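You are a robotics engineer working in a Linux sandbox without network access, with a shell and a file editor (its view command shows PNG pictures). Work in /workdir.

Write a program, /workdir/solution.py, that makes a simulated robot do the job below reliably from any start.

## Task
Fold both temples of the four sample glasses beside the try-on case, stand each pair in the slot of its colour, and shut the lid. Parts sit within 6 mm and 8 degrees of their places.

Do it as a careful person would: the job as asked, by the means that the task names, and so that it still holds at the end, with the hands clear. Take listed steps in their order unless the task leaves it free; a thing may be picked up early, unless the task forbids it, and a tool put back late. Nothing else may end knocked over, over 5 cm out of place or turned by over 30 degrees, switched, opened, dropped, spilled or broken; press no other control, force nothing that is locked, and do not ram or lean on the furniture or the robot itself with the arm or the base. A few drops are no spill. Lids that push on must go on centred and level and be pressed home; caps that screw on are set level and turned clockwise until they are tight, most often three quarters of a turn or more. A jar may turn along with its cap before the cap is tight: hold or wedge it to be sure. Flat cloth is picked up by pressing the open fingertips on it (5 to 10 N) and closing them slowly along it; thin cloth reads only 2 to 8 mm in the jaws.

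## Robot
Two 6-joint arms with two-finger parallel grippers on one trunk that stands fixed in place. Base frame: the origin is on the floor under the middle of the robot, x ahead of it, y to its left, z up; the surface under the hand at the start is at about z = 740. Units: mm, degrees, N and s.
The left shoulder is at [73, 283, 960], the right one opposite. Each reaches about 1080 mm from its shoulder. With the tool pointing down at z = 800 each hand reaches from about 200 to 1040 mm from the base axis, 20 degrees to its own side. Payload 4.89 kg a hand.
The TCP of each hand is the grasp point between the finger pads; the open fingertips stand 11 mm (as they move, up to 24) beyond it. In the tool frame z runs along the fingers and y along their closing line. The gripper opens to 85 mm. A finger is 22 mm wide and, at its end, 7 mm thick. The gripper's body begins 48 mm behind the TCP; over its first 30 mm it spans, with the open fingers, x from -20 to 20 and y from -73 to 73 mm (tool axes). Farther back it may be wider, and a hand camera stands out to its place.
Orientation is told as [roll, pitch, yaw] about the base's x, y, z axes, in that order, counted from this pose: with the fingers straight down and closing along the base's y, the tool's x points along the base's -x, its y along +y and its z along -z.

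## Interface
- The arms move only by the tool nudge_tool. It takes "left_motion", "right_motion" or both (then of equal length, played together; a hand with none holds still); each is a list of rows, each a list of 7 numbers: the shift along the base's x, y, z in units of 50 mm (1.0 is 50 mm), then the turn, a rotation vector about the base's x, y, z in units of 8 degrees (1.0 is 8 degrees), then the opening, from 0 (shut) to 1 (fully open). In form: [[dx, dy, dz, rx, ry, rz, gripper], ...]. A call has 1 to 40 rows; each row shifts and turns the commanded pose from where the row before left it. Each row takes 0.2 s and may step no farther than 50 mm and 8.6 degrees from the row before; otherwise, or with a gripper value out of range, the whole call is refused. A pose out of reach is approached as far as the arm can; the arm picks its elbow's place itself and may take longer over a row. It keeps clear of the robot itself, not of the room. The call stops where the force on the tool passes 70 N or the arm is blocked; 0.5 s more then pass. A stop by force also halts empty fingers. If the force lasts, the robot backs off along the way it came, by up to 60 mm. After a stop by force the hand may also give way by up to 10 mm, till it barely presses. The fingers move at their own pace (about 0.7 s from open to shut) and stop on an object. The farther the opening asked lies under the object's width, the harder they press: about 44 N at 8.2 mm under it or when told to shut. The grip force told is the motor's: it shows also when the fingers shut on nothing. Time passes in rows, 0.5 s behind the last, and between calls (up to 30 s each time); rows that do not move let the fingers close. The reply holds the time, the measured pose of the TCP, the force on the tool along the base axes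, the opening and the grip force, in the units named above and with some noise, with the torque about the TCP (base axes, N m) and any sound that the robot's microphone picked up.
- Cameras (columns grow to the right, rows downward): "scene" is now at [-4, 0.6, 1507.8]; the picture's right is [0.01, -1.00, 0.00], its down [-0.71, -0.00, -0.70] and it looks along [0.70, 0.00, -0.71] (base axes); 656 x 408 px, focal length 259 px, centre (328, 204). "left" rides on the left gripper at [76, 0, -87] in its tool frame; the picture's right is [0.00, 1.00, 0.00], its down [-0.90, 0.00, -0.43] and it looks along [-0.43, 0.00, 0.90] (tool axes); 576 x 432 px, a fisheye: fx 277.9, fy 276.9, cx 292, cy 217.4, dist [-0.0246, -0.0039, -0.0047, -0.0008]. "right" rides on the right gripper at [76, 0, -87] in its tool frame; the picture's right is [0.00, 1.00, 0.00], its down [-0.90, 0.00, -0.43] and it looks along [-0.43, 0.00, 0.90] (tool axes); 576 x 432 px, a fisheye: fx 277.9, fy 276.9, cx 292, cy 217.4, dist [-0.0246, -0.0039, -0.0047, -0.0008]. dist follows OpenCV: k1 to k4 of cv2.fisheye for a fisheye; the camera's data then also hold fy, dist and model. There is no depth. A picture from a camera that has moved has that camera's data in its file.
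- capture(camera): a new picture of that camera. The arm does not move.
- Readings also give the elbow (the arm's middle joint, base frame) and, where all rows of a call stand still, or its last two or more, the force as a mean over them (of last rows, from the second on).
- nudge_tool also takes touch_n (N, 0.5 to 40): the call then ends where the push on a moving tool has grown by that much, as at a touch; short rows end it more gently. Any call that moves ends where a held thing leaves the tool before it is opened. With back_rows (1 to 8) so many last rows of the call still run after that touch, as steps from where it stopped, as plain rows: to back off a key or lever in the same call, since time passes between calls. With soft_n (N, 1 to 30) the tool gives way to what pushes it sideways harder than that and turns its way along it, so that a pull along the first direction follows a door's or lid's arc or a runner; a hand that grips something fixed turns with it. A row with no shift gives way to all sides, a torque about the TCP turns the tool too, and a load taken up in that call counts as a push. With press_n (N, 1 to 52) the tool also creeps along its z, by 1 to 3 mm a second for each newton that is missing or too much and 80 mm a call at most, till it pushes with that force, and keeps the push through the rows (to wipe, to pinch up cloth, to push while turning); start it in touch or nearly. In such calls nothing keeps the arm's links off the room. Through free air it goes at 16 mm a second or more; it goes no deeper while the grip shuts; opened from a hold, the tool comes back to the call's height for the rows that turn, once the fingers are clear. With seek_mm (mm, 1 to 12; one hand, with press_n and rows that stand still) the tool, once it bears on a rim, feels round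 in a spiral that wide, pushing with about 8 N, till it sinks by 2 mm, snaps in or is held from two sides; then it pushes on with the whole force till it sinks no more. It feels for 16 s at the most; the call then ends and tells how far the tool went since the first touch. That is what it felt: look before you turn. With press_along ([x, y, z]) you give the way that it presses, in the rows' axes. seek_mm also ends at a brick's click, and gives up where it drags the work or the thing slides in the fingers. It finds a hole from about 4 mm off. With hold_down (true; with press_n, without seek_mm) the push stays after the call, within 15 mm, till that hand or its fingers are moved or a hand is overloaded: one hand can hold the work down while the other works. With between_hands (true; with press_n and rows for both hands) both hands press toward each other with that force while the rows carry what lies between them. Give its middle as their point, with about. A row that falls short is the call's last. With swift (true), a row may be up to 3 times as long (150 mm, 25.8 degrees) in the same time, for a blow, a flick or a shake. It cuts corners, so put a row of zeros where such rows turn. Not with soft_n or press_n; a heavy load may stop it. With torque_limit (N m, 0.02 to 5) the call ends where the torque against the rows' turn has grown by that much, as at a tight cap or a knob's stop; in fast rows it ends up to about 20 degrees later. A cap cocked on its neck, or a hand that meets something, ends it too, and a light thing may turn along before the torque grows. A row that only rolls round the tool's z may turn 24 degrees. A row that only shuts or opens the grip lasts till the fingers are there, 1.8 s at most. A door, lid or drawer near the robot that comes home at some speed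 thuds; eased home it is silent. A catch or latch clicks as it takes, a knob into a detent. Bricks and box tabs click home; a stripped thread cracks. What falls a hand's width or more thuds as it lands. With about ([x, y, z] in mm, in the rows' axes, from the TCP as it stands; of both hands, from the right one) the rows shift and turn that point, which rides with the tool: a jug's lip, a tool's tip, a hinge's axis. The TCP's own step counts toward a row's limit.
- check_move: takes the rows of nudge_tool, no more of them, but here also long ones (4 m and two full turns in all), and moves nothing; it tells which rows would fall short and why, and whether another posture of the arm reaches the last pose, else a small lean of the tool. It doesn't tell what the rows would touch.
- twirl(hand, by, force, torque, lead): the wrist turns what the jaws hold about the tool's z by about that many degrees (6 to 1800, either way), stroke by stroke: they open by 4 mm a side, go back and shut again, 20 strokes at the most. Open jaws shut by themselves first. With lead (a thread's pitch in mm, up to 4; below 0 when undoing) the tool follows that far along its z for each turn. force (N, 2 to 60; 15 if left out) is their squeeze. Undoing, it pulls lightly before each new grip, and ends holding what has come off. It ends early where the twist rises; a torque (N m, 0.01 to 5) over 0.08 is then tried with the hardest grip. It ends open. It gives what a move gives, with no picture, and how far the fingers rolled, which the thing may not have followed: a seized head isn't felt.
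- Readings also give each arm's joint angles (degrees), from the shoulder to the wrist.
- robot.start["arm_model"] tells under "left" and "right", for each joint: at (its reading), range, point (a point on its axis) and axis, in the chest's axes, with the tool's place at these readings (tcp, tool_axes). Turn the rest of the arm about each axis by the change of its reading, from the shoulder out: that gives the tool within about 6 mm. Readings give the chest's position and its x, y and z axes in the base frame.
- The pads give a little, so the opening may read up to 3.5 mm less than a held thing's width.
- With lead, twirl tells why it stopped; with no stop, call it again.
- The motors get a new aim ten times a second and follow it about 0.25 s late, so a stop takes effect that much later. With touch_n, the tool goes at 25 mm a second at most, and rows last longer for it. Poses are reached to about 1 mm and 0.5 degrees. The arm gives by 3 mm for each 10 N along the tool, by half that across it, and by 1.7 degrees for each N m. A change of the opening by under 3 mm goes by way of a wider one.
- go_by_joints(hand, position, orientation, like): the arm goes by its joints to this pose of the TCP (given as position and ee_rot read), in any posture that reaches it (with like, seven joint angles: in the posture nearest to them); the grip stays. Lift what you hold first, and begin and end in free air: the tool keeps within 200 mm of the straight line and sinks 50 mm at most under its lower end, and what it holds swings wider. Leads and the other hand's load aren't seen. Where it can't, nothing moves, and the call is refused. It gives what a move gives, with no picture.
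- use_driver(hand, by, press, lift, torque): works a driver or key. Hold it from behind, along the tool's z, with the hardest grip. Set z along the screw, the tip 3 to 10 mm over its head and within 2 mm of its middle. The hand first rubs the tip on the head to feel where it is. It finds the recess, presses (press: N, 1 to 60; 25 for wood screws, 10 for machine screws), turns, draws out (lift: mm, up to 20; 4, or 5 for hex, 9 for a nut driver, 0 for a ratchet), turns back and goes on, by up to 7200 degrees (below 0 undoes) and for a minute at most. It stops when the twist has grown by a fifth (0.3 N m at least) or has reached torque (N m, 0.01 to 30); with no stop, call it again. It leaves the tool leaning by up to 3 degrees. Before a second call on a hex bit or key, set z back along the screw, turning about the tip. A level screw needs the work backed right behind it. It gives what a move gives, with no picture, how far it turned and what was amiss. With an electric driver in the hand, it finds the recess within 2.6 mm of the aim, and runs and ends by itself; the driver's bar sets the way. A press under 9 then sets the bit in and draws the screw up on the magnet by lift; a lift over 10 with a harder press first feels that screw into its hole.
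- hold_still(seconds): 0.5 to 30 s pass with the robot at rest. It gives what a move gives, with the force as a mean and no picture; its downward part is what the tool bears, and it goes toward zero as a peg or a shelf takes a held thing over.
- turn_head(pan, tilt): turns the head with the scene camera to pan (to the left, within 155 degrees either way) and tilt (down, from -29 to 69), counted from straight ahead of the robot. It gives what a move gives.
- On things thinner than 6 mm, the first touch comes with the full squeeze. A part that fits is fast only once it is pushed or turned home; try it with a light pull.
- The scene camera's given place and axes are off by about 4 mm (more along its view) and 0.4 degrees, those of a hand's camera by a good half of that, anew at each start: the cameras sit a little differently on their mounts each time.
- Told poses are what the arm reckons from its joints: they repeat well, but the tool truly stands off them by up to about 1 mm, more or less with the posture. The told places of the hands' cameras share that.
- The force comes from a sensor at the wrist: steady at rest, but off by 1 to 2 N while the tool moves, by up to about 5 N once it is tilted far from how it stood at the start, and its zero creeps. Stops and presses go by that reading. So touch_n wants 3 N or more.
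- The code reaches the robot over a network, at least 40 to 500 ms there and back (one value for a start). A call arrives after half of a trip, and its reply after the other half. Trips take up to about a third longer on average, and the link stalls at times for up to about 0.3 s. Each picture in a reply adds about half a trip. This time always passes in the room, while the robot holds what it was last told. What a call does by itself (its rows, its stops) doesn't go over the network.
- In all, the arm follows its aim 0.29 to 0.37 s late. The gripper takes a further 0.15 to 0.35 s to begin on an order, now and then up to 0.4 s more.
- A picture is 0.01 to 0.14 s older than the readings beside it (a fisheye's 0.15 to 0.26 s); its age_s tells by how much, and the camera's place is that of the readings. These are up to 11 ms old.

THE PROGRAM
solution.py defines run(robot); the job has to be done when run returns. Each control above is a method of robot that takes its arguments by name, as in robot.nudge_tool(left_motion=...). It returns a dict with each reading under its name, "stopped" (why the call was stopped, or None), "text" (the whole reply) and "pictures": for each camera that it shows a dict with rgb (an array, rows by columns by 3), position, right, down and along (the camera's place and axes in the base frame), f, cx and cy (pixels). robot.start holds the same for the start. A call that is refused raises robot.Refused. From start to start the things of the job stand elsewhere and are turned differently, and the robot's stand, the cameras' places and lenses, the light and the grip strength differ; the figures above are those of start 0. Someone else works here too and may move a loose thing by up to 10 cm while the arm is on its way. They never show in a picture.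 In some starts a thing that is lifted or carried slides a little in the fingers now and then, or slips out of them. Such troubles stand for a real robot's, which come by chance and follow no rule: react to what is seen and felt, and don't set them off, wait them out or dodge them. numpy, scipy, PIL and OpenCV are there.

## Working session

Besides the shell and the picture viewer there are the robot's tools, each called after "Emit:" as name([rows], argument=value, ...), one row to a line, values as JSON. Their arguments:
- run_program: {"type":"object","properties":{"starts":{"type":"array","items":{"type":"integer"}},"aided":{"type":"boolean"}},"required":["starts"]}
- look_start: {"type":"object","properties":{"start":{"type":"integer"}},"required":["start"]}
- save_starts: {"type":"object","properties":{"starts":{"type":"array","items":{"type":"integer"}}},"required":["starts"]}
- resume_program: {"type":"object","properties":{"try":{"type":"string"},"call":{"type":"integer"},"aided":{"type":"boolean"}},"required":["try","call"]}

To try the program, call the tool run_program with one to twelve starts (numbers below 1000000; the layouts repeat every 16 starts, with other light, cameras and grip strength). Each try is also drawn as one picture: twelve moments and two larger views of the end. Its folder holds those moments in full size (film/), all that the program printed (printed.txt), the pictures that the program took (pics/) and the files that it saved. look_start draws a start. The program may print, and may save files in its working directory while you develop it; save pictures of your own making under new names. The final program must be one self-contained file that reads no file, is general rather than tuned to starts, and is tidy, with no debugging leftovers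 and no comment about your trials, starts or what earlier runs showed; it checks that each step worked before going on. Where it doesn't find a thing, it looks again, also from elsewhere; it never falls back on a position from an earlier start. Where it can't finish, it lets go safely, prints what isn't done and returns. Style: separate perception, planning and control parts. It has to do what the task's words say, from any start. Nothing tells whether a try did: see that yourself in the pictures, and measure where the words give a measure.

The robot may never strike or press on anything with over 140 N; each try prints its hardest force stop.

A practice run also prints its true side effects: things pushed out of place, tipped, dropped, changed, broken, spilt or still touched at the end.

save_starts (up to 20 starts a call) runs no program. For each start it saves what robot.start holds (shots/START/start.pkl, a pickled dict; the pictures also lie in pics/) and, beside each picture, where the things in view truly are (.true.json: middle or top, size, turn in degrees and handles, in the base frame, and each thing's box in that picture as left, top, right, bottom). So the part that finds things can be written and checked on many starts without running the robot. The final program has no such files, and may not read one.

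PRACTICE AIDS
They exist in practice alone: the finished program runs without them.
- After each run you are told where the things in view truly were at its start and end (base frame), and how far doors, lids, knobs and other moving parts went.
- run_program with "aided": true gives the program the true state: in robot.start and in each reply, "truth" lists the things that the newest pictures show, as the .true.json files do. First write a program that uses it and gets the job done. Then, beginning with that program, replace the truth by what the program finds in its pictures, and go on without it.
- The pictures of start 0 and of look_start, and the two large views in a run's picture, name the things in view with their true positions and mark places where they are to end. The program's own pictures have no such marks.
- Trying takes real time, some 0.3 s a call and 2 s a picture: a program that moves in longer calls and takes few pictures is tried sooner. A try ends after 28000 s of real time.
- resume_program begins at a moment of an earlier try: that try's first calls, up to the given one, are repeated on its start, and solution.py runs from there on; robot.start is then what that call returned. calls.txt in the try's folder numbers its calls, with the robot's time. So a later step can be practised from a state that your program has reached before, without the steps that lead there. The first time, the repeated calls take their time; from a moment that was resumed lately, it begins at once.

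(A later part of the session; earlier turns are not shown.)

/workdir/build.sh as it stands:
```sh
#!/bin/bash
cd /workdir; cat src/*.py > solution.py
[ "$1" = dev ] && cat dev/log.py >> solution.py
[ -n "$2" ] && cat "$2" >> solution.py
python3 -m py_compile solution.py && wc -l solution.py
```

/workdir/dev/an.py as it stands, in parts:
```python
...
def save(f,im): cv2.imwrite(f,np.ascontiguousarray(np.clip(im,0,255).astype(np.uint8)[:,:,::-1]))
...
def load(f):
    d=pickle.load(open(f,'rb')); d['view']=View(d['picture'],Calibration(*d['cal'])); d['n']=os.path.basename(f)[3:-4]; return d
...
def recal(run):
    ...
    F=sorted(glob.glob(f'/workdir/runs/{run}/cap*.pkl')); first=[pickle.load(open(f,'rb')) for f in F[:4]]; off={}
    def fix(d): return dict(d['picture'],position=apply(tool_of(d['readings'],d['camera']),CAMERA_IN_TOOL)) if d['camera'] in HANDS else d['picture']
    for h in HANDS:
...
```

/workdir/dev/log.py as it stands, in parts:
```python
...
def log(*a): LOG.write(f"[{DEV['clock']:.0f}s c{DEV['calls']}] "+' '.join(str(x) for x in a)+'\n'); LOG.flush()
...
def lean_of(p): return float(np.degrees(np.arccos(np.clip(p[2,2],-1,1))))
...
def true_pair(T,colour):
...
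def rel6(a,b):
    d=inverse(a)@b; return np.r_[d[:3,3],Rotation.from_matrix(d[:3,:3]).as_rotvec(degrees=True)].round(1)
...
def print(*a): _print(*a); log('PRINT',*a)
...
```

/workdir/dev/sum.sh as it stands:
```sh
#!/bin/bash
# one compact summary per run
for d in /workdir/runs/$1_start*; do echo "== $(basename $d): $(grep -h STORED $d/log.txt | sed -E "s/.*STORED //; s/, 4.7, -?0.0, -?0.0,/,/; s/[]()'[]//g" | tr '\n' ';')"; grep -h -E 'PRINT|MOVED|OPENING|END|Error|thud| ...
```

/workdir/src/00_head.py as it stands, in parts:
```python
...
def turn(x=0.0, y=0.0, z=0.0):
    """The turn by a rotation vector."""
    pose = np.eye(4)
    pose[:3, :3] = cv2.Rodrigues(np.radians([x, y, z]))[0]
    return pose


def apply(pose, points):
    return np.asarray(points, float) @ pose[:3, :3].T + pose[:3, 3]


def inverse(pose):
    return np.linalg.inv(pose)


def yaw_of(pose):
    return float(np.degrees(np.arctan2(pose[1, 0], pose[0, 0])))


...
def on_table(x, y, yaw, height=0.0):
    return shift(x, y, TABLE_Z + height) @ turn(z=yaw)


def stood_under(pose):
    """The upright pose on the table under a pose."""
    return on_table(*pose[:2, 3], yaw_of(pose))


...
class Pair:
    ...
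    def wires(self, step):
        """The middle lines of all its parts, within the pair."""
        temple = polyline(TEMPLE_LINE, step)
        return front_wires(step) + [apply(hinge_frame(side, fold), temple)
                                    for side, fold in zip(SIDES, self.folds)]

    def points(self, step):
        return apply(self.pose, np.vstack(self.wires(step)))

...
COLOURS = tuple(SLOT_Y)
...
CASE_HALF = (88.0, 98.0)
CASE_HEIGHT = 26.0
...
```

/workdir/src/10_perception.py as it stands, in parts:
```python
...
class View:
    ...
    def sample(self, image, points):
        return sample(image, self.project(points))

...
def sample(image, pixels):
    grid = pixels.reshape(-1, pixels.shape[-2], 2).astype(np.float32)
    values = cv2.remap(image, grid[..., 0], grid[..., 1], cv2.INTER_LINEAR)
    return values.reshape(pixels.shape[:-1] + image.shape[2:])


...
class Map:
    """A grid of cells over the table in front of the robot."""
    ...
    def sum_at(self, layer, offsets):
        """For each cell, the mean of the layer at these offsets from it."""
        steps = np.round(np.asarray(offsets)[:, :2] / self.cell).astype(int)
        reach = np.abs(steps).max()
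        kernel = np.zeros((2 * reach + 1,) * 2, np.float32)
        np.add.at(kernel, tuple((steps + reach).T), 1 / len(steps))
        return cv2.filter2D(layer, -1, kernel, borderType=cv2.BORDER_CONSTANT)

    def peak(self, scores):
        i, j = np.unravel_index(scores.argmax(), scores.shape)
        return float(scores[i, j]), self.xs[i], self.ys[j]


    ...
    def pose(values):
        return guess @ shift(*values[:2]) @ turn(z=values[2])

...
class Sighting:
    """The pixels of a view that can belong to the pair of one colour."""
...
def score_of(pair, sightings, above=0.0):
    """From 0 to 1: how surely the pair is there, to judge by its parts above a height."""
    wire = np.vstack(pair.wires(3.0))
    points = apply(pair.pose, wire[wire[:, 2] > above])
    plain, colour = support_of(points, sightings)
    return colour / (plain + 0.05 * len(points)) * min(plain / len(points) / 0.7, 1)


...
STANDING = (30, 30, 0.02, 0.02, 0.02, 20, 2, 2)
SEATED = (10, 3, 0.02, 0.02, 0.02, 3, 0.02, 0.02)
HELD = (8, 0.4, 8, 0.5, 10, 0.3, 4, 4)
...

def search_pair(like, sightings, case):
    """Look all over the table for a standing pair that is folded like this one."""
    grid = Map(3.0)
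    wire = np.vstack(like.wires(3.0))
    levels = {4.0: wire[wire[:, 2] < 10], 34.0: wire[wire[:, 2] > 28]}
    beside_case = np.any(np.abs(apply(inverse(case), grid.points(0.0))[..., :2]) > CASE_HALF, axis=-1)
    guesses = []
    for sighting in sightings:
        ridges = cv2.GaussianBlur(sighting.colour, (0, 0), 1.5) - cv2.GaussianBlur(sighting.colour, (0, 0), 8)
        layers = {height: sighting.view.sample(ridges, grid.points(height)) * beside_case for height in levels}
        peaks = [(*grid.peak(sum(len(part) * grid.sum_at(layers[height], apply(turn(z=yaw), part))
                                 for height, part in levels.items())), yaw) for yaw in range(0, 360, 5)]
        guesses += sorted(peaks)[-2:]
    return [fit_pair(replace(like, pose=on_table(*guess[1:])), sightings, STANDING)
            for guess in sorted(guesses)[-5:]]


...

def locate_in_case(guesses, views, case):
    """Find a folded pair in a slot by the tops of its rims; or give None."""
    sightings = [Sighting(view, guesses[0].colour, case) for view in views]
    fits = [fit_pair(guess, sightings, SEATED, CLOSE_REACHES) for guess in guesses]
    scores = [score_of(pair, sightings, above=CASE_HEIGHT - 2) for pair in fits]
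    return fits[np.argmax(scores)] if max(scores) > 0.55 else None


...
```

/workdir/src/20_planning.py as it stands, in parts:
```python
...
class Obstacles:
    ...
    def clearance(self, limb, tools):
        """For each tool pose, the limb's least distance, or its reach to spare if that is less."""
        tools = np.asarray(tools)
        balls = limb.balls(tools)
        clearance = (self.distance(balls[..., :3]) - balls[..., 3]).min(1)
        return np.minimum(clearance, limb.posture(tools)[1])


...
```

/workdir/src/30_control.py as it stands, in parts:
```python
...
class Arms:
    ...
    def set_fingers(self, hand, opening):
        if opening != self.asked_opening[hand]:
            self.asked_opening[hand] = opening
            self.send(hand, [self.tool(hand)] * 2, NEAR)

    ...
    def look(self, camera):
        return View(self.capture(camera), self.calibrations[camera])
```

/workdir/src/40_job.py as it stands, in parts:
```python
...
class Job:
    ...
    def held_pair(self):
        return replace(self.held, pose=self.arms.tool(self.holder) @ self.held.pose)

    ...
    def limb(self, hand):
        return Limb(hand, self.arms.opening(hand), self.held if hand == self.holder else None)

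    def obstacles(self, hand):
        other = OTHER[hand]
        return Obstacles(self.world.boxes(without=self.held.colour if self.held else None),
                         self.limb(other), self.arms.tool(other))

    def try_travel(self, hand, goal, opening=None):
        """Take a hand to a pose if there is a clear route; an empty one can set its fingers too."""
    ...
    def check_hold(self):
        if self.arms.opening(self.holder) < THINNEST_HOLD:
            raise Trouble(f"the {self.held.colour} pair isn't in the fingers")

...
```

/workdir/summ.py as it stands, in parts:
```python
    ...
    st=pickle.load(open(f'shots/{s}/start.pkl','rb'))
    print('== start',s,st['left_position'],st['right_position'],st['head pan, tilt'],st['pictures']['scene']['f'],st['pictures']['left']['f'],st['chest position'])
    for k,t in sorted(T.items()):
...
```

```bash
cd /workdir && cat > dev/drop.py <<'E'

# dev: let each open pair fall once over or beside the tray
DROPPED=set(); _carry=Job.carry_to
def carry_drop(s,pose):
    c=s.held.colour
    if c not in DROPPED and max(s.held.folds)<30:
        DROPPED.add(c); rng=np.random.default_rng(int(abs(s.arms.robot.start['left_position'][0])*10)+len(DROPPED))
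        here=s.held_pair().pose; ok=False
        for _ in range(200):
            p=apply(s.world.case,(rng.uniform(-120,40),rng.uniform(-150,150),0))
            P=on_table(p[0],p[1],yaw_of(here)+rng.uniform(-70,70),rng.uniform(45,85)); T=P@inverse(s.held.pose)
            if not any(np.all(np.abs(apply(inverse(s.world.case),q)[:2])<CASE_HALF) for q in replace(s.held,pose=P).points(10)): continue
            if s.obstacles(s.holder).clearance(s.limb(s.holder),[T])[0]>8 and s.try_travel(s.holder,T): ok=True; break
        if ok:
            s.arms.set_fingers(s.holder,20.0); s.arms.set_fingers(s.holder,0.0); s.arms.look(s.holder)
            t=true_pair(TRUTH.get('t'),c)
            log('DROP',c,'from',rel6(s.world.case,P).tolist(),'->',t and (rel6(s.world.case,t.pose).tolist(),'lean',round(lean_of(t.pose)),t.folds))
            s.check_hold()
    _carry(s,pose)
Job.carry_to=carry_drop
E
./build.sh dev dev/drop.py; sed -i 's/PRINT|MOVED|OPENING/PRINT|DROP|MOVED|OPENING/' dev/sum.sh
```

```text
1697 solution.py
```

Emit:
run_program(starts=[9,11,12,14], aided=true)

```text
start 9: the program ran to its end; ended at 710 s after 320 calls; force stops 0; side effects: none; picture: runs/016_start9/film.png
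truly, at the start (base frame, mm): try-on case middle [788.0, -79.0, 753.0], turned -97.0 degrees; sample glasses middle [905.0, -314.0, 758.0], turned -156.0 degrees; sample glasses middle [682.0, 143.0, 758.0], turned 27.0 degrees; sample glasses middle [706.0, -277.0, 758.0], turned 179.0 degrees; sample glasses middle [864.0, 122.0, 758.0], turned -18.0 degrees; yellow left temple middle [587.0, 175.0, 747.0], turned to -0.0 degrees (shut 0.0, open 89.0); thumb nut middle [627.0, 335.0, 747.0], turned -90.0 degrees; yellow right temple middle [711.0, 239.0, 747.0], turned to -0.0 degrees (shut 0.0, open 89.0); telescope bridge middle [664.0, 415.0, 753.0], turned -90.0 degrees; purple left temple middle [819.0, 211.0, 747.0], turned to 0.0 degrees (shut 0.0, open 89.0); teal right temple middle [635.0, -347.0, 747.0], turned to -0.0 degrees (shut 0.0, open 89.0); eye shade middle [797.0, 350.0, 747.0], turned -90.0 degrees; marker arm middle [649.0, 505.0, 750.0], turned -90.0 degrees; eyepiece middle [802.0, 425.0, 756.0], turned -90.0 degrees; teal left temple middle [775.0, -350.0, 747.0], turned to -0.0 degrees (shut 0.0, open 89.0); edging block middle [613.0, -550.0, 756.0], turned -90.0 degrees
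truly, at the end (base frame, mm): try-on case middle [787.0, -77.0, 753.0], turned -97.0 degrees; sample glasses middle [795.0, -2.0, 763.0], turned 174.0 degrees; sample glasses middle [789.0, -56.0, 763.0], turned -7.0 degrees; sample glasses middle [784.0, -98.0, 763.0], turned 173.0 degrees; sample glasses middle [777.0, -151.0, 763.0], turned -7.0 degrees; edging block middle [613.0, -550.0, 756.0], turned -90.0 degrees; thumb nut middle [627.0, 335.0, 747.0], turned -90.0 degrees; marker arm middle [649.0, 505.0, 750.0], turned -90.0 degrees; edging block middle [658.0, -550.0, 756.0], turned -90.0 degrees; telescope bridge middle [664.0, 415.0, 753.0], turned -90.0 degrees; tinted blank middle [628.0, -627.0, 764.0], turned -55.0 degrees; edging block middle [703.0, -550.0, 756.0], turned -90.0 degrees; job ticket middle [745.0, -562.0, 773.0], turned -90.0 degrees; tinted blank middle [713.0, -627.0, 764.0], turned -115.0 degrees; blank board middle [723.0, -593.0, 750.0], turned -90.0 degrees; eyepiece middle [802.0, 425.0, 756.0], turned -90.0 degrees
truly, parts that move: yellow left temple turns from 0 (shut) to 89 (open) degrees: -0 at the start, -0 to 85.2 on the way, 85.2 at the end; yellow right temple turns from 0 (shut) to 89 (open) degrees: -0 at the start, -0 to 89 on the way, 89 at the end; purple left temple turns from 0 (shut) to 89 (open) degrees: 0 at the start, 0 to 89 on the way, 89 at the end; teal right temple turns from 0 (shut) to 89 (open) degrees: -0 at the start, -0 to 89 on the way, 89 at the end; teal left temple turns from 0 (shut) to 89 (open) degrees: -0 at the start, -0 to 85.2 on the way, 85.2 at the end; purple right temple turns from 0 (shut) to 89 (open) degrees: 0 at the start, 0 to 85.3 on the way, 85.2 at the end; try-on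 case lid turns from 0 (shut) to 112 (open) degrees: 112 at the start, -0 to 112 on the way, -0 at the end; red right temple turns from 0 (shut) to 89 (open) degrees: 0 at the start, 0 to 89 on the way, 89 at the end
Trouble: the yellow pair isn't in the fingers.
Trouble: the teal pair isn't in the fingers.
Trouble: the purple pair isn't in the fingers.
Trouble: the red pair isn't in the fingers.
All four pairs are stored and the lid is shut.

start 11: the program ran to its end; ended at 562 s after 240 calls; force stops 0; side effects: none; picture: runs/016_start11/film.png
truly, at the start (base frame, mm): try-on case middle [781.0, 41.0, 753.0], turned -98.0 degrees; sample glasses middle [828.0, -149.0, 758.0], turned -140.0 degrees; sample glasses middle [660.0, 244.0, 758.0], turned 24.0 degrees; sample glasses middle [675.0, -137.0, 758.0], turned 153.0 degrees; sample glasses middle [845.0, 265.0, 758.0], turned -17.0 degrees; yellow right temple middle [695.0, 337.0, 747.0], turned to 0.0 degrees (shut 0.0, open 89.0); thumb nut middle [627.0, 485.0, 747.0], turned -90.0 degrees; purple left temple middle [799.0, 354.0, 747.0], turned to 0.0 degrees (shut 0.0, open 89.0); eye shade middle [797.0, 500.0, 747.0], turned -90.0 degrees; telescope bridge middle [664.0, 565.0, 753.0], turned -90.0 degrees; yellow left temple middle [567.0, 280.0, 747.0], turned to 0.0 degrees (shut 0.0, open 89.0); eyepiece middle [802.0, 575.0, 756.0], turned -90.0 degrees; teal right temple middle [580.0, -169.0, 747.0], turned to 0.0 degrees (shut 0.0, open 89.0); teal left temple middle [706.0, -232.0, 747.0], turned to 0.0 degrees (shut 0.0, open 89.0); marker arm middle [649.0, 655.0, 750.0], turned -90.0 degrees; edging block middle [613.0, -400.0, 756.0], turned -90.0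 degrees
truly, at the end (base frame, mm): try-on case middle [781.0, 42.0, 753.0], turned -98.0 degrees; sample glasses middle [677.0, -75.0, 759.0], turned -10.0 degrees; sample glasses middle [896.0, 169.0, 774.0], turned 51.0 degrees; sample glasses middle [774.0, 14.0, 763.0], turned -9.0 degrees; sample glasses middle [845.0, 265.0, 758.0], turned -17.0 degrees; edging block middle [613.0, -400.0, 756.0], turned -90.0 degrees; tinted blank middle [628.0, -477.0, 764.0], turned -55.0 degrees; thumb nut middle [627.0, 485.0, 747.0], turned -90.0 degrees; edging block middle [658.0, -400.0, 756.0], turned -90.0 degrees; edging block middle [703.0, -400.0, 756.0], turned -90.0 degrees; tinted blank middle [713.0, -477.0, 764.0], turned -115.0 degrees; job ticket middle [745.0, -412.0, 773.0], turned -90.0 degrees; telescope bridge middle [664.0, 565.0, 753.0], turned -90.0 degrees; blank board middle [723.0, -443.0, 750.0], turned -90.0 degrees; marker arm middle [649.0, 655.0, 750.0], turned -90.0 degrees; tinted blank middle [798.0, -477.0, 764.0], turned -30.0 degrees
truly, parts that move: yellow right temple turns from 0 (shut) to 89 (open) degrees: 0 at the start, 0 to 20.4 on the way, 20.4 at the end; purple left temple turns from 0 (shut) to 89 (open) degrees: 0 at the start, 0 to 0 on the way, 0 at the end; yellow left temple turns from 0 (shut) to 89 (open) degrees: 0 at the start, 0 to 1.5 on the way, 0.5 at the end; teal right temple turns from 0 (shut) to 89 (open) degrees: 0 at the start, 0 to 85.2 on the way, 83.9 at the end; teal left temple turns from 0 (shut) to 89 (open) degrees: 0 at the start, 0 to 89 on the way, 88.8 at the end; purple right temple turns from 0 (shut) to 89 (open) degrees: 0 at the start, 0 to 0 on the way, -0 at the end; try-on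 case lid turns from 0 (shut) to 112 (open) degrees: 112 at the start, 112 to 112 on the way, 112 at the end; red right temple turns from 0 (shut) to 89 (open) degrees: 0 at the start, 0 to 4.2 on the way, 4.1 at the end
Trouble: the yellow pair isn't in the fingers.
Trouble: the teal pair isn't in the fingers.
Trouble: the red pair isn't in the fingers.
Trouble: the red pair doesn't go into its slot.
Trouble: the red pair is no longer where it was.
Trouble: the red pair is no longer where it was.
Trouble: the fingers met something over the red pair.
Trouble: the fingers met something over the red pair.
Not done: the red pair isn't in its slot; the yellow pair isn't in its slot; the purple pair isn't in its slot; the lid isn't shut.

start 12: the program ran to its end; ended at 486 s after 123 calls; force stops 0; side effects: none; picture: runs/016_start12/film.png
truly, at the start (base frame, mm): try-on case middle [787.0, 13.0, 753.0], turned -105.0 degrees; sample glasses middle [849.0, -184.0, 758.0], turned -164.0 degrees; sample glasses middle [642.0, 205.0, 758.0], turned 14.0 degrees; sample glasses middle [654.0, -145.0, 758.0], turned 178.0 degrees; sample glasses middle [891.0, 182.0, 758.0], turned 3.0 degrees; yellow left temple middle [557.0, 257.0, 747.0], turned to 0.0 degrees (shut 0.0, open 89.0); teal right temple middle [581.0, -213.0, 747.0], turned to 0.0 degrees (shut 0.0, open 89.0); yellow right temple middle [692.0, 292.0, 747.0], turned to 0.0 degrees (shut 0.0, open 89.0); teal left temple middle [721.0, -219.0, 747.0], turned to 0.0 degrees (shut 0.0, open 89.0); edging block middle [613.0, -400.0, 756.0], turned -90.0 degrees; edging block middle [658.0, -400.0, 756.0], turned -90.0 degrees; edging block middle [703.0, -400.0, 756.0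], turned -90.0 degrees; job ticket middle [745.0, -412.0, 773.0], turned -90.0 degrees; purple left temple middle [817.0, 249.0, 747.0], turned to 0.0 degrees (shut 0.0, open 89.0); red right temple middle [801.0, -271.0, 747.0], turned to 0.0 degrees (shut 0.0, open 89.0); tinted blank middle [628.0, -477.0, 764.0], turned -55.0 degrees
truly, at the end (base frame, mm): try-on case middle [787.0, 13.0, 753.0], turned -105.0 degrees; sample glasses middle [849.0, -184.0, 758.0], turned -164.0 degrees; sample glasses middle [675.0, 118.0, 773.0], turned -54.0 degrees; sample glasses middle [807.0, 89.0, 790.0], turned 108.0 degrees; sample glasses middle [891.0, 182.0, 758.0], turned 3.0 degrees; edging block middle [613.0, -400.0, 756.0], turned -90.0 degrees; tinted blank middle [628.0, -477.0, 764.0], turned -55.0 degrees; thumb nut middle [627.0, 485.0, 747.0], turned -90.0 degrees; edging block middle [658.0, -400.0, 756.0], turned -90.0 degrees; edging block middle [703.0, -400.0, 756.0], turned -90.0 degrees; tinted blank middle [713.0, -477.0, 764.0], turned -115.0 degrees; job ticket middle [745.0, -412.0, 773.0], turned -90.0 degrees; telescope bridge middle [664.0, 565.0, 753.0], turned -90.0 degrees; blank board middle [723.0, -443.0, 750.0], turned -90.0 degrees; marker arm middle [649.0, 655.0, 750.0], turned -90.0 degrees; yellow left temple middle [700.0, 204.0, 748.0], turned to 9.6 degrees (shut 0.0, open 89.0)
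truly, parts that move: yellow left temple turns from 0 (shut) to 89 (open) degrees: 0 at the start, 0 to 9.6 on the way, 9.6 at the end; teal right temple turns from 0 (shut) to 89 (open) degrees: 0 at the start, 0 to 0 on the way, 0 at the end; yellow right temple turns from 0 (shut) to 89 (open) degrees: 0 at the start, 0 to 3.4 on the way, 3.4 at the end; teal left temple turns from 0 (shut) to 89 (open) degrees: 0 at the start, 0 to 0.7 on the way, 0.7 at the end; purple left temple turns from 0 (shut) to 89 (open) degrees: 0 at the start, 0 to 0 on the way, -0 at the end; red right temple turns from 0 (shut) to 89 (open) degrees: 0 at the start, 0 to 0 on the way, 0 at the end; purple right temple turns from 0 (shut) to 89 (open) degrees: 0 at the start, 0 to 0 on the way, -0 at the end; try-on case lid turns from 0 (shut) to 112 (open) degrees: 112 at the start, 112 to 112 on the way, 112 at the end
Trouble: the yellow pair isn't in the fingers.
Trouble: the teal pair isn't in the fingers.
Trouble: no pair that is left can be taken.
Trouble: no pair that is left can be taken.
Trouble: no pair that is left can be taken.
Trouble: no pair that is left can be taken.
Not done: the red pair isn't in its slot; the yellow pair isn't in its slot; the teal pair isn't in its slot; the purple pair isn't in its slot; the lid isn't shut.

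start 14: the program ran to its end; ended at 310 s after 121 calls; force stops 0; side effects: none; picture: runs/016_start14/film.png
truly, at the start (base frame, mm): try-on case middle [736.0, -44.0, 753.0], turned -108.0 degrees; sample glasses middle [800.0, -265.0, 758.0], turned -150.0 degrees; sample glasses middle [607.0, 123.0, 758.0], turned -4.0 degrees; sample glasses middle [643.0, -219.0, 758.0], turned 178.0 degrees; sample glasses middle [791.0, 126.0, 758.0], turned -9.0 degrees; yellow left temple middle [543.0, 199.0, 747.0], turned to 0.0 degrees (shut 0.0, open 89.0); yellow right temple middle [682.0, 189.0, 747.0], turned to 0.0 degrees (shut 0.0, open 89.0); teal right temple middle [571.0, -289.0, 747.0], turned to 0.0 degrees (shut 0.0, open 89.0); purple left temple middle [733.0, 208.0, 747.0], turned to 0.0 degrees (shut 0.0, open 89.0); teal left temple middle [711.0, -293.0, 747.0], turned to 0.0 degrees (shut 0.0, open 89.0); thumb nut middle [577.0, 385.0, 747.0], turned -90.0 degrees; edging block middle [563.0, -500.0, 756.0], turned -90.0 degrees; edging block middle [608.0, -500.0, 756.0], turned -90.0 degrees; red right temple middle [775.0, -362.0, 747.0], turned to -0.0 degrees (shut 0.0, open 89.0); edging block middle [653.0, -500.0, 756.0], turned -90.0 degrees; job ticket middle [695.0, -512.0, 773.0], turned -90.0 degrees
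truly, at the end (base frame, mm): try-on case middle [736.0, -44.0, 753.0], turned -108.0 degrees; sample glasses middle [800.0, -265.0, 758.0], turned -150.0 degrees; sample glasses middle [690.0, -145.0, 784.0], turned -28.0 degrees; sample glasses middle [643.0, -219.0, 758.0], turned 178.0 degrees; sample glasses middle [588.0, -65.0, 778.0], turned -38.0 degrees; edging block middle [563.0, -500.0, 756.0], turned -90.0 degrees; thumb nut middle [577.0, 385.0, 747.0], turned -90.0 degrees; edging block middle [608.0, -500.0, 756.0], turned -90.0 degrees; tinted blank middle [578.0, -577.0, 764.0], turned -55.0 degrees; teal right temple middle [571.0, -289.0, 747.0], turned to 0.0 degrees (shut 0.0, open 89.0); telescope bridge middle [614.0, 465.0, 753.0], turned -90.0 degrees; marker arm middle [599.0, 555.0, 750.0], turned -90.0 degrees; edging block middle [653.0, -500.0, 756.0], turned -90.0 degrees; job ticket middle [695.0, -512.0, 773.0], turned -90.0 degrees; tinted blank middle [663.0, -577.0, 764.0], turned -115.0 degrees; blank board middle [673.0, -543.0, 750.0], turned -90.0 degrees
truly, parts that move: yellow left temple turns from 0 (shut) to 89 (open) degrees: 0 at the start, 0 to 0.3 on the way, 0.3 at the end; yellow right temple turns from 0 (shut) to 89 (open) degrees: 0 at the start, 0 to 2.3 on the way, 2.2 at the end; teal right temple turns from 0 (shut) to 89 (open) degrees: 0 at the start, 0 to 0 on the way, 0 at the end; purple left temple turns from 0 (shut) to 89 (open) degrees: 0 at the start, 0 to 5.7 on the way, 5.7 at the end; teal left temple turns from 0 (shut) to 89 (open) degrees: 0 at the start, 0 to 0 on the way, 0 at the end; red right temple turns from 0 (shut) to 89 (open) degrees: -0 at the start, -0 to -0 on the way,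 -0 at the end; purple right temple turns from 0 (shut) to 89 (open) degrees: 0 at the start, 0 to 2.2 on the way, 2.2 at the end; try-on case lid turns from 0 (shut) to 112 (open) degrees: 112 at the start, 112 to 112 on the way, 112 at the end
Trouble: the yellow pair isn't in the fingers.
Trouble: the purple pair isn't in the fingers.
Trouble: the purple pair is no longer where it was.
Trouble: the purple pair is no longer where it was.
Trouble: the purple pair is no longer where it was.
Trouble: the purple pair is no longer where it was.
Not done: the red pair isn't in its slot; the yellow pair isn't in its slot; the teal pair isn't in its slot; the purple pair isn't in its slot; the lid isn't shut.
```

```bash
cd /workdir && dev/sum.sh 016 220 | grep -v OPENING
```

```text
== 016_start11: teal, -3.3, -26.7, -0.1;
[59s c22] DROP yellow from [33.2, 23.1, 79.8, 0.0, 0.0, 63.2] -> ([37.4, 35.9, 25.7, 0.8, 0.3, 66.8], 'lean', 1, (1.5, 1.4))
[59s c22] PRINT Trouble: the yellow pair isn't in the fingers.
[104s c43] DROP teal from [-34.7, -115.4, 65.1, 0.0, 0.0, 102.4] -> ([-30.1, -127.7, 18.3, 13.2, -10.6, 115.8], 'lean', 14, (7.9, 1.4))
[104s c43] PRINT Trouble: the teal pair isn't in the fingers.
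[203s c84] MOVED yellow [821.8, 70.2, 765.7] 59 -> [826.0, 83.2, 765.7] 58 lean 1
[214s c91] MOVED yellow [826.0, 83.2, 765.7] 58 -> [827.0, 88.2, 765.7] 58 lean 1
[280s c121] DROP red from [-111.8, -54.5, 84.5, -0.0, -0.0, -140.0] -> ([-155.9, -25.7, 37.3, -79.8, 159.7, -4.5], 'lean', 177, (5.9, 3.2))
[280s c121] PRINT Trouble: the red pair isn't in the fingers.
[394s c166] MOVED yellow [827.0, 88.2, 765.7] 58 -> [888.0, 155.0, 758.3] 48 lean 14
[401s c172] MOVED yellow [888.0, 155.0, 758.3] 48 -> [893.5, 163.1, 756.2] 50 lean 13
[416s c183] PRINT Trouble: the red pair doesn't go into its slot.
[456s c199] PRINT Trouble: the red pair is no longer where it was.
[484s c210] PRINT Trouble: the red pair is no longer where it was.
[520s c224] PRINT Trouble: the fingers met something over the red pair.
[556s c238] PRINT Trouble: the fingers met something over the red pair.
[562s c240] PRINT Not done: the red pair isn't in its slot; the yellow pair isn't in its slot; the purple pair isn't in its slot; the lid isn't shut.
[562s c240] END {'teal'} False cpu 93
== 016_start12: 
[76s c23] DROP yellow from [-115.5, 84.6, 80.1, 0.0, 0.0, -28.5] -> ([-132.2, 74.4, 15.1, -4.6, -11.0, -38.7], 'lean', 12, (6.9, 1.5))
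[76s c23] PRINT Trouble: the yellow pair isn't in the fingers.
[133s c44] MOVED yellow [678.0, 117.9, 755.1] -54 -> [676.8, 114.7, 755.1] -55 lean 12
[133s c44] DROP teal from [16.5, 74.8, 74.8, 0.0, 0.0, 128.4] -> ([1.4, 81.1, 31.9, -3.2, -8.8, 122.7], 'lean', 8, (0.7, 0.0))
[133s c44] PRINT Trouble: the teal pair isn't in the fingers.
[191s c65] PRINT Trouble: no pair that is left can be taken.
[279s c84] PRINT Trouble: no pair that is left can be taken.
[364s c103] PRINT Trouble: no pair that is left can be taken.
[451s c122] PRINT Trouble: no pair that is left can be taken.
[486s c123] PRINT Not done: the red pair isn't in its slot; the yellow pair isn't in its slot; the teal pair isn't in its slot; the purple pair isn't in its slot; the lid isn't shut.
[486s c123] END set() False cpu 2458
== 016_start14: 
[78s c30] DROP yellow from [-12.2, -100.4, 56.0, 0.0, 0.0, -6.8] -> ([-10.9, -110.3, 25.7, 0.0, 0.0, -10.6], 'lean', 0, (0.3, 2.3))
[78s c30] PRINT Trouble: the yellow pair isn't in the fingers.
[154s c62] DROP purple from [-118.7, -64.0, 74.3, 0.0, 0.0, -30.7] -> ([-128.2, -68.7, 20.4, -4.0, -16.0, -19.8], 'lean', 16, (5.7, 2.2))
[154s c62] PRINT Trouble: the purple pair isn't in the fingers.
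[187s c75] PRINT Trouble: the purple pair is no longer where it was.
[246s c97] PRINT Trouble: the purple pair is no longer where it was.
[275s c108] PRINT Trouble: the purple pair is no longer where it was.
[304s c119] PRINT Trouble: the purple pair is no longer where it was.
[310s c121] PRINT Not done: the red pair isn't in its slot; the yellow pair isn't in its slot; the teal pair isn't in its slot; the purple pair isn't in its slot; the lid isn't shut.
[310s c121] END set() False cpu 79
== 016_start9: teal, -0.4, -21.2, -179.9;purple, -0.0, -73.6, 0.1;red, -1.3, 76.4, -179.4;yellow, -0.7, 22.1, 0.1;
[58s c22] DROP yellow from [-72.5, -27.1, 56.4, 0.0, 0.0, 95.8] -> ([-82.1, -29.3, 27.3, -11.5, -11.4, 89.9], 'lean', 15, (0.5, 0.8))
[58s c22] PRINT Trouble: the yellow pair isn't in the fingers.
[109s c47] MOVED yellow [701.6, -96.5, 767.3] 84 -> [690.0, -87.6, 764.2] 83 lean 13
[109s c47] DROP teal from [-98.9, -102.7, 57.5, -0.0, -0.0, -144.1] -> ([-107.8, -122.4, -0.3, -0.0, -0.0, -175.2], 'lean', 0, (1.5, 8.7))
[109s c47] PRINT Trouble: the teal pair isn't in the fingers.
[150s c67] MOVED yellow [690.0, -87.6, 764.2] 83 -> [694.0, -219.6, 764.2] 83 lean 13
[198s c87] MOVED yellow [694.0, -219.6, 763.2] 83 -> [690.0, -87.6, 764.2] 83 lean 13
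[246s c113] MOVED yellow [690.0, -87.6, 764.2] 83 -> [685.0, -89.0, 739.7] 81 lean 0
[246s c113] DROP purple from [-111.1, 47.4, 59.8, 0.0, 0.0, -18.4] -> ([-122.4, 54.6, 17.2, -2.7, -13.5, -8.4], 'lean', 14, (8.1, 1.5))
[246s c113] PRINT Trouble: the purple pair isn't in the fingers.
[392s c185] DROP red from [-52.9, -100.0, 72.1, -0.0, -0.0, -116.9] -> ([-57.4, -129.2, 16.2, 13.4, 10.8, -139.0], 'lean', 13, (1.7, 18.7))
[392s c185] PRINT Trouble: the red pair isn't in the fingers.
[709s c320] PRINT All four pairs are stored and the lid is shut.
[709s c320] END {'red', 'purple', 'teal', 'yellow'} True cpu 69
```

```bash
cd /workdir
grep -v "^\S* \S*    \." runs/016_start12/log.txt | cut -c1-190 | sed -n '8,34p'; ls runs/016_start12/cap*.pkl | xargs -n1 basename | tr '\n' ' '
```

```text
[48s c14] measure yellow [641.1, 204.5, 740.0] yaw 14.1 lean 0.0 folds [-1.7, -0.5] 0.92 | true [0.9, 0.3, -0.3, -0.0, -0.0, 0.1] (0.0, 0.0) 0.2s
[57s c18] picked, opening 7.6
[74s c21]    OPENING left 7.6 -> 20.0 0.1 [697.8, 124.3, 817.9] yaw -43.7 lean 0.3 folds [-1.7, -0.5] rows 2 left
[76s c22]    OPENING left 20.0 -> 0.0 32.3 [697.8, 124.2, 817.9] yaw -43.7 lean 0.3 folds [-1.7, -0.5] rows 2 left
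[76s c23] DROP yellow from [-115.5, 84.6, 80.1, 0.0, 0.0, -28.5] -> ([-132.2, 74.4, 15.1, -4.6, -11.0, -38.7], 'lean', 12, (6.9, 1.5))
[76s c23] PRINT Trouble: the yellow pair isn't in the fingers.
[76s c23] release [697.8, 124.2, 817.9] yaw -43.7 lean 0.3 folds [-1.7, -0.5]
[94s c31] case [787.1, 12.1] -14.8 | true d [-0.4, 0.9] dyaw -0.2
[94s c31] locate yellow [677.7, 114.3, 740.0] yaw -54.7 lean 0.0 folds [4.8, 7.8] 0.63 | true [-2.8, 2.3, 15.1, -0.6, -11.7, 0.9] (6.9, 1.5) 2.3s
[94s c31] plan_storing teal right grip [-41.4, -1.3, 49.3] st [715.0, -175.0, 764.0] yaw 90 push 230 cost 379 0.5s
[114s c36] measure teal [653.7, -144.7, 740.0] yaw 177.3 lean 0.0 folds [-0.3, 0.0] 0.93 | true [-0.3, 0.3, -0.3, 0.0, -0.0, 0.1] (0.0, 0.0) 0.2s
[124s c40] picked, opening 7.6
[131s c42]    OPENING right 7.6 -> 20.0 0.1 [821.9, 79.4, 813.5] yaw 113.9 lean 0.3 folds [-0.3, 0.0] rows 2 right
[133s c43]    OPENING right 20.0 -> 0.0 32.8 [822.1, 79.3, 813.5] yaw 113.9 lean 0.2 folds [-0.3, 0.0] rows 2 right
[133s c44] MOVED yellow [678.0, 117.9, 755.1] -54 -> [676.8, 114.7, 755.1] -55 lean 12
[133s c44] DROP teal from [16.5, 74.8, 74.8, 0.0, 0.0, 128.4] -> ([1.4, 81.1, 31.9, -3.2, -8.8, 122.7], 'lean', 8, (0.7, 0.0))
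[133s c44] PRINT Trouble: the teal pair isn't in the fingers.
[133s c44] release [822.1, 79.3, 813.5] yaw 113.9 lean 0.2 folds [-0.3, 0.0]
[150s c52] case [787.1, 12.0] -14.9 | true d [-0.3, 1.0] dyaw -0.1
[150s c52] locate yellow [675.7, 110.5, 740.0] yaw -57.0 lean 0.0 folds [5.6, 1.3] 0.64 | true [-2.9, 3.2, 15.1, -1.0, -11.8, 2.3] (9.6, 3.4) 2.6s
[150s c52] locate teal None None None 2.5s
[161s c56] locate teal None None None 5.0s
[191s c65] incase teal 8 2 None 0.23 None None 0.4s
[191s c65] plan_storing yellow None 2.6s
[191s c65] plan_storing red None 0.7s
[191s c65] plan_storing purple None 4.2s
[191s c65] plan_storing yellow None 4.3s
cap001.pkl cap003.pkl cap005.pkl cap007.pkl cap009.pkl cap014.pkl cap023.pkl cap030.pkl cap031.pkl cap036.pkl cap044.pkl cap051.pkl cap052.pkl cap055.pkl cap056.pkl cap062.pkl cap065.pkl cap070.pkl cap071.pkl cap074.pkl cap075.pkl cap081.pkl cap084.pkl cap089.pkl cap090.pkl cap093.pkl cap094.pkl cap100.pkl cap103.pkl cap108.pkl cap109.pkl cap112.pkl cap113.pkl cap119.pkl cap122.pkl 
```

```bash
cd /workdir && cat > t10.py <<'E'
exec(open('dev/an.py').read())
import re
ims=[]
for run,after in (('016_start12',44),('016_start14',62)):
    F=[f for f in sorted(glob.glob(f'runs/{run}/cap*.pkl')) if int(f[-7:-4])>after][:2]
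    ims.append(np.hstack([np.clip(load(f)['view'].rgb,0,255) for f in F]))
save('/tmp/a.png',np.vstack(ims))
E
python3 t10.py
```

```text
(no output)
```

View /tmp/a.png

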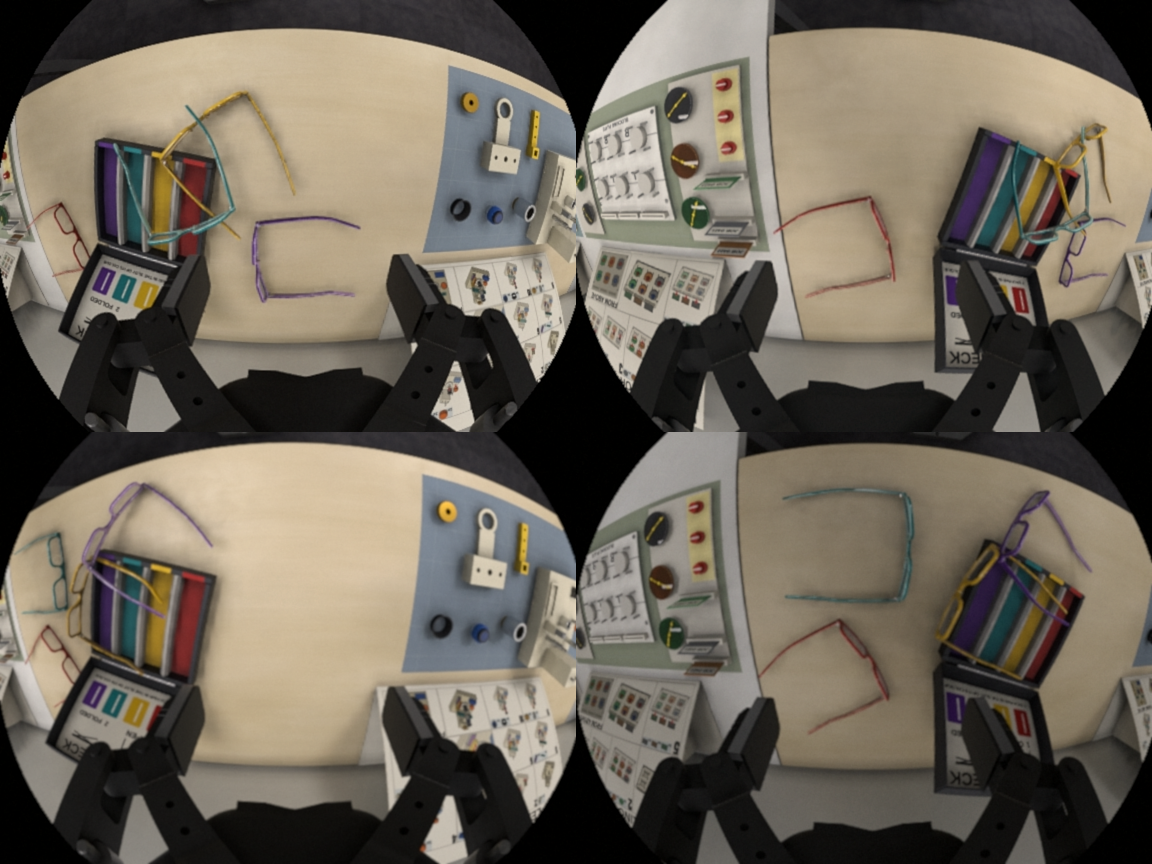

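```bash
cd /workdir && python3 - <<'E'
p='src/10_perception.py'; s=open(p).read()
a=s.index('def search_pair('); b=s.index('def locate_in_case(')
s=s[:a]+'''def search_pair(like, sightings, height):
    """Rough guesses, from all over the table, for a level pair at a height that is folded like this one."""
    grid = Map(3.0)
    wire = np.vstack(like.wires(3.0))
    levels = {height + 4: wire[wire[:, 2] < 10], height + 34: wire[wire[:, 2] > 28]}
    peaks = []
    for sighting in sightings:
        ridges = cv2.GaussianBlur(sighting.colour, (0, 0), 1.5) - cv2.GaussianBlur(sighting.colour, (0, 0), 8)
        layers = {level: sighting.view.sample(ridges, grid.points(level)) for level in levels}
        peaks += sorted((*grid.peak(sum(len(part) * grid.sum_at(layers[level], apply(turn(z=yaw), part))
                                        for level, part in levels.items())), yaw)
                        for yaw in range(0, 360, 5))[-2:]
    return [replace(like, pose=on_table(*peak[1:], height)) for peak in sorted(peaks)[-5:]]


def locate_loose(guess, views, case):
    """Find a pair on the table, or else leaning on something, at its last place or anywhere; or give None."""
    sightings = [Sighting(view, guess.colour, case) for view in views]

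    def attempts():
        yield [replace(guess, pose=stood_under(guess.pose))], STANDING
        yield search_pair(guess, sightings, 0.0), STANDING
        yield [guess] + search_pair(guess, sightings, CASE_HEIGHT), LEANING

    best, best_score = None, 0.55
    for guesses, spread in attempts():
        for pair in (fit_pair(each, sightings, spread) for each in guesses):
            score = score_of(pair, sightings) - 0.1 * (spread is LEANING)
            if score > best_score and is_possible(pair, case):
                best, best_score = pair, score
        if best_score > 0.8:
            break
    return best


def is_possible(pair, case):
    """Whether a pair is about upright and outside the table and the tray's walls."""
    x, y, z = np.abs(apply(inverse(case), pair.points(5.0)).T)
    in_tray = (x < CASE_HALF[0] - 4) & (y < CASE_HALF[1] - 4) & (z < 12)
    return pair.pose[2, 2] > 0.8 and in_tray.mean() < 0.2


'''+s[b:]
s=s.replace('''SEATED = (10,''','''LEANING = (30, 30, 20, 15, 15, 20, 8, 8)
SEATED = (10,''')
open(p,'w').write(s)
E
cat > t11.py <<'E'
exec(open('dev/an.py').read())
def lean(p): return np.degrees(np.arccos(p[2,2]))
for run in sys.argv[1:]:
    F=sorted(glob.glob(f'runs/{run}/cap*.pkl')); seen=set()
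    for f,g in zip(F,F[1:]):
        if int(g[-7:-4])-int(f[-7:-4])!=1: continue
        a,b=load(f),load(g)
        if a['holder'] or a['readings']['left_position'][2]<1000 or a['readings']['right_position'][2]<1000 or a['readings']['left_opening']<80: continue
        if abs(a['readings']['left_ee_rot'][2])>5: continue
        for c in COLOURS:
            t=true_pair(a['truth'],c) or true_pair(b['truth'],c)
            if t is None or max(t.folds)>60 or (t.pose[2,3]<742 and lean(t.pose)<2): continue
            k=(c,tuple((t.pose[:3,3]/5).round()))
            if k in seen: continue
            seen.add(k); V=[a['view'],b['view']]; t0=time.time()
            guess=Pair(c,*a['pairs'][c]) if c in a['pairs'] else Pair(c,on_table(0,0,0))
            r=locate_loose(guess,V,a['case']); S=[Sighting(v,c,a['case']) for v in V]
            print(run,a['n'],c,'z',round(t.pose[2,3]-740),'lean',round(lean(t.pose)),'truescore',round(score_of(t,S),2),'->',r and (round(score_of(r,S),2),rel6(r.pose,t.pose).tolist(),np.round(np.subtract(r.folds,t.folds))),f'{time.time()-t0:.0f}s',flush=True)
E
(python3 t11.py 016_start9 016_start12 > /tmp/1.txt & python3 t11.py 016_start11 016_start14 > /tmp/2.txt; wait); cat /tmp/1.txt /tmp/2.txt | sed 's/np.float64//'
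```

```text
016_start9 029 yellow z 27 lean 15 truescore 0.86 -> ((0.94), [-2.1, -0.5, -4.6, 0.1, 0.8, -0.2], array([ 1., -0.])) 5s
016_start9 054 yellow z 24 lean 13 truescore 0.91 -> ((0.97), [-1.4, 0.3, -5.3, 0.3, 0.8, -0.6], array([ 1., -1.])) 5s
016_start9 120 purple z 17 lean 14 truescore 0.93 -> ((0.97), [0.8, -1.0, -5.2, 0.7, -0.8, 0.3], array([0., 0.])) 5s
016_start9 192 red z 16 lean 13 truescore 0.95 -> ((0.95), [1.4, 3.0, -2.3, -1.9, -0.9, 0.7], array([0., 0.])) 5s
016_start12 030 yellow z 15 lean 12 truescore 0.86 -> ((0.89), [-2.2, 1.3, 0.4, -1.2, 1.5, 1.0], array([-1.,  1.])) 5s
016_start12 051 yellow z 15 lean 12 truescore 0.82 -> ((0.84), [-1.7, 1.6, 0.3, -1.4, 1.2, 1.1], array([-1.,  1.])) 5s
016_start12 051 teal z 32 lean 8 truescore 0.78 -> ((0.82), [1.8, 1.0, -2.2, 0.0, -1.0, 1.1], array([-1.,  1.])) 5s
016_start11 029 yellow z 26 lean 1 truescore 0.85 -> ((0.88), [1.0, 2.2, -0.9, 0.3, -0.1, 1.1], array([-1.,  1.])) 5s
016_start11 050 teal z 18 lean 14 truescore 0.86 -> ((0.85), [0.3, 0.4, -1.1, 0.6, -0.1, 0.1], array([-0.,  0.])) 5s
016_start11 096 yellow z 26 lean 1 truescore 0.86 -> ((0.88), [0.6, 0.9, -1.6, -0.2, -1.1, 1.5], array([-1.,  1.])) 6s
016_start11 128 red z 37 lean 177 truescore 0.97 -> ((0.71), [14.6, 2.3, 37.3, -5.2, 179.8, -5.1], array([-8.,  4.])) 5s
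016_start11 193 yellow z 16 lean 13 truescore 0.8 -> ((0.8), [-0.4, 1.8, -0.3, 0.3, -0.2, -0.8], array([ 0., -1.])) 5s
016_start14 037 yellow z 26 lean 0 truescore 0.8 -> ((0.81), [-1.1, 0.1, 0.8, 1.1, 0.4, -0.4], array([-0., -2.])) 5s
016_start14 069 purple z 20 lean 16 truescore 0.94 -> ((0.94), [0.7, -0.2, 0.4, 1.1, -0.3, 0.6], array([-1.,  0.])) 6s
```

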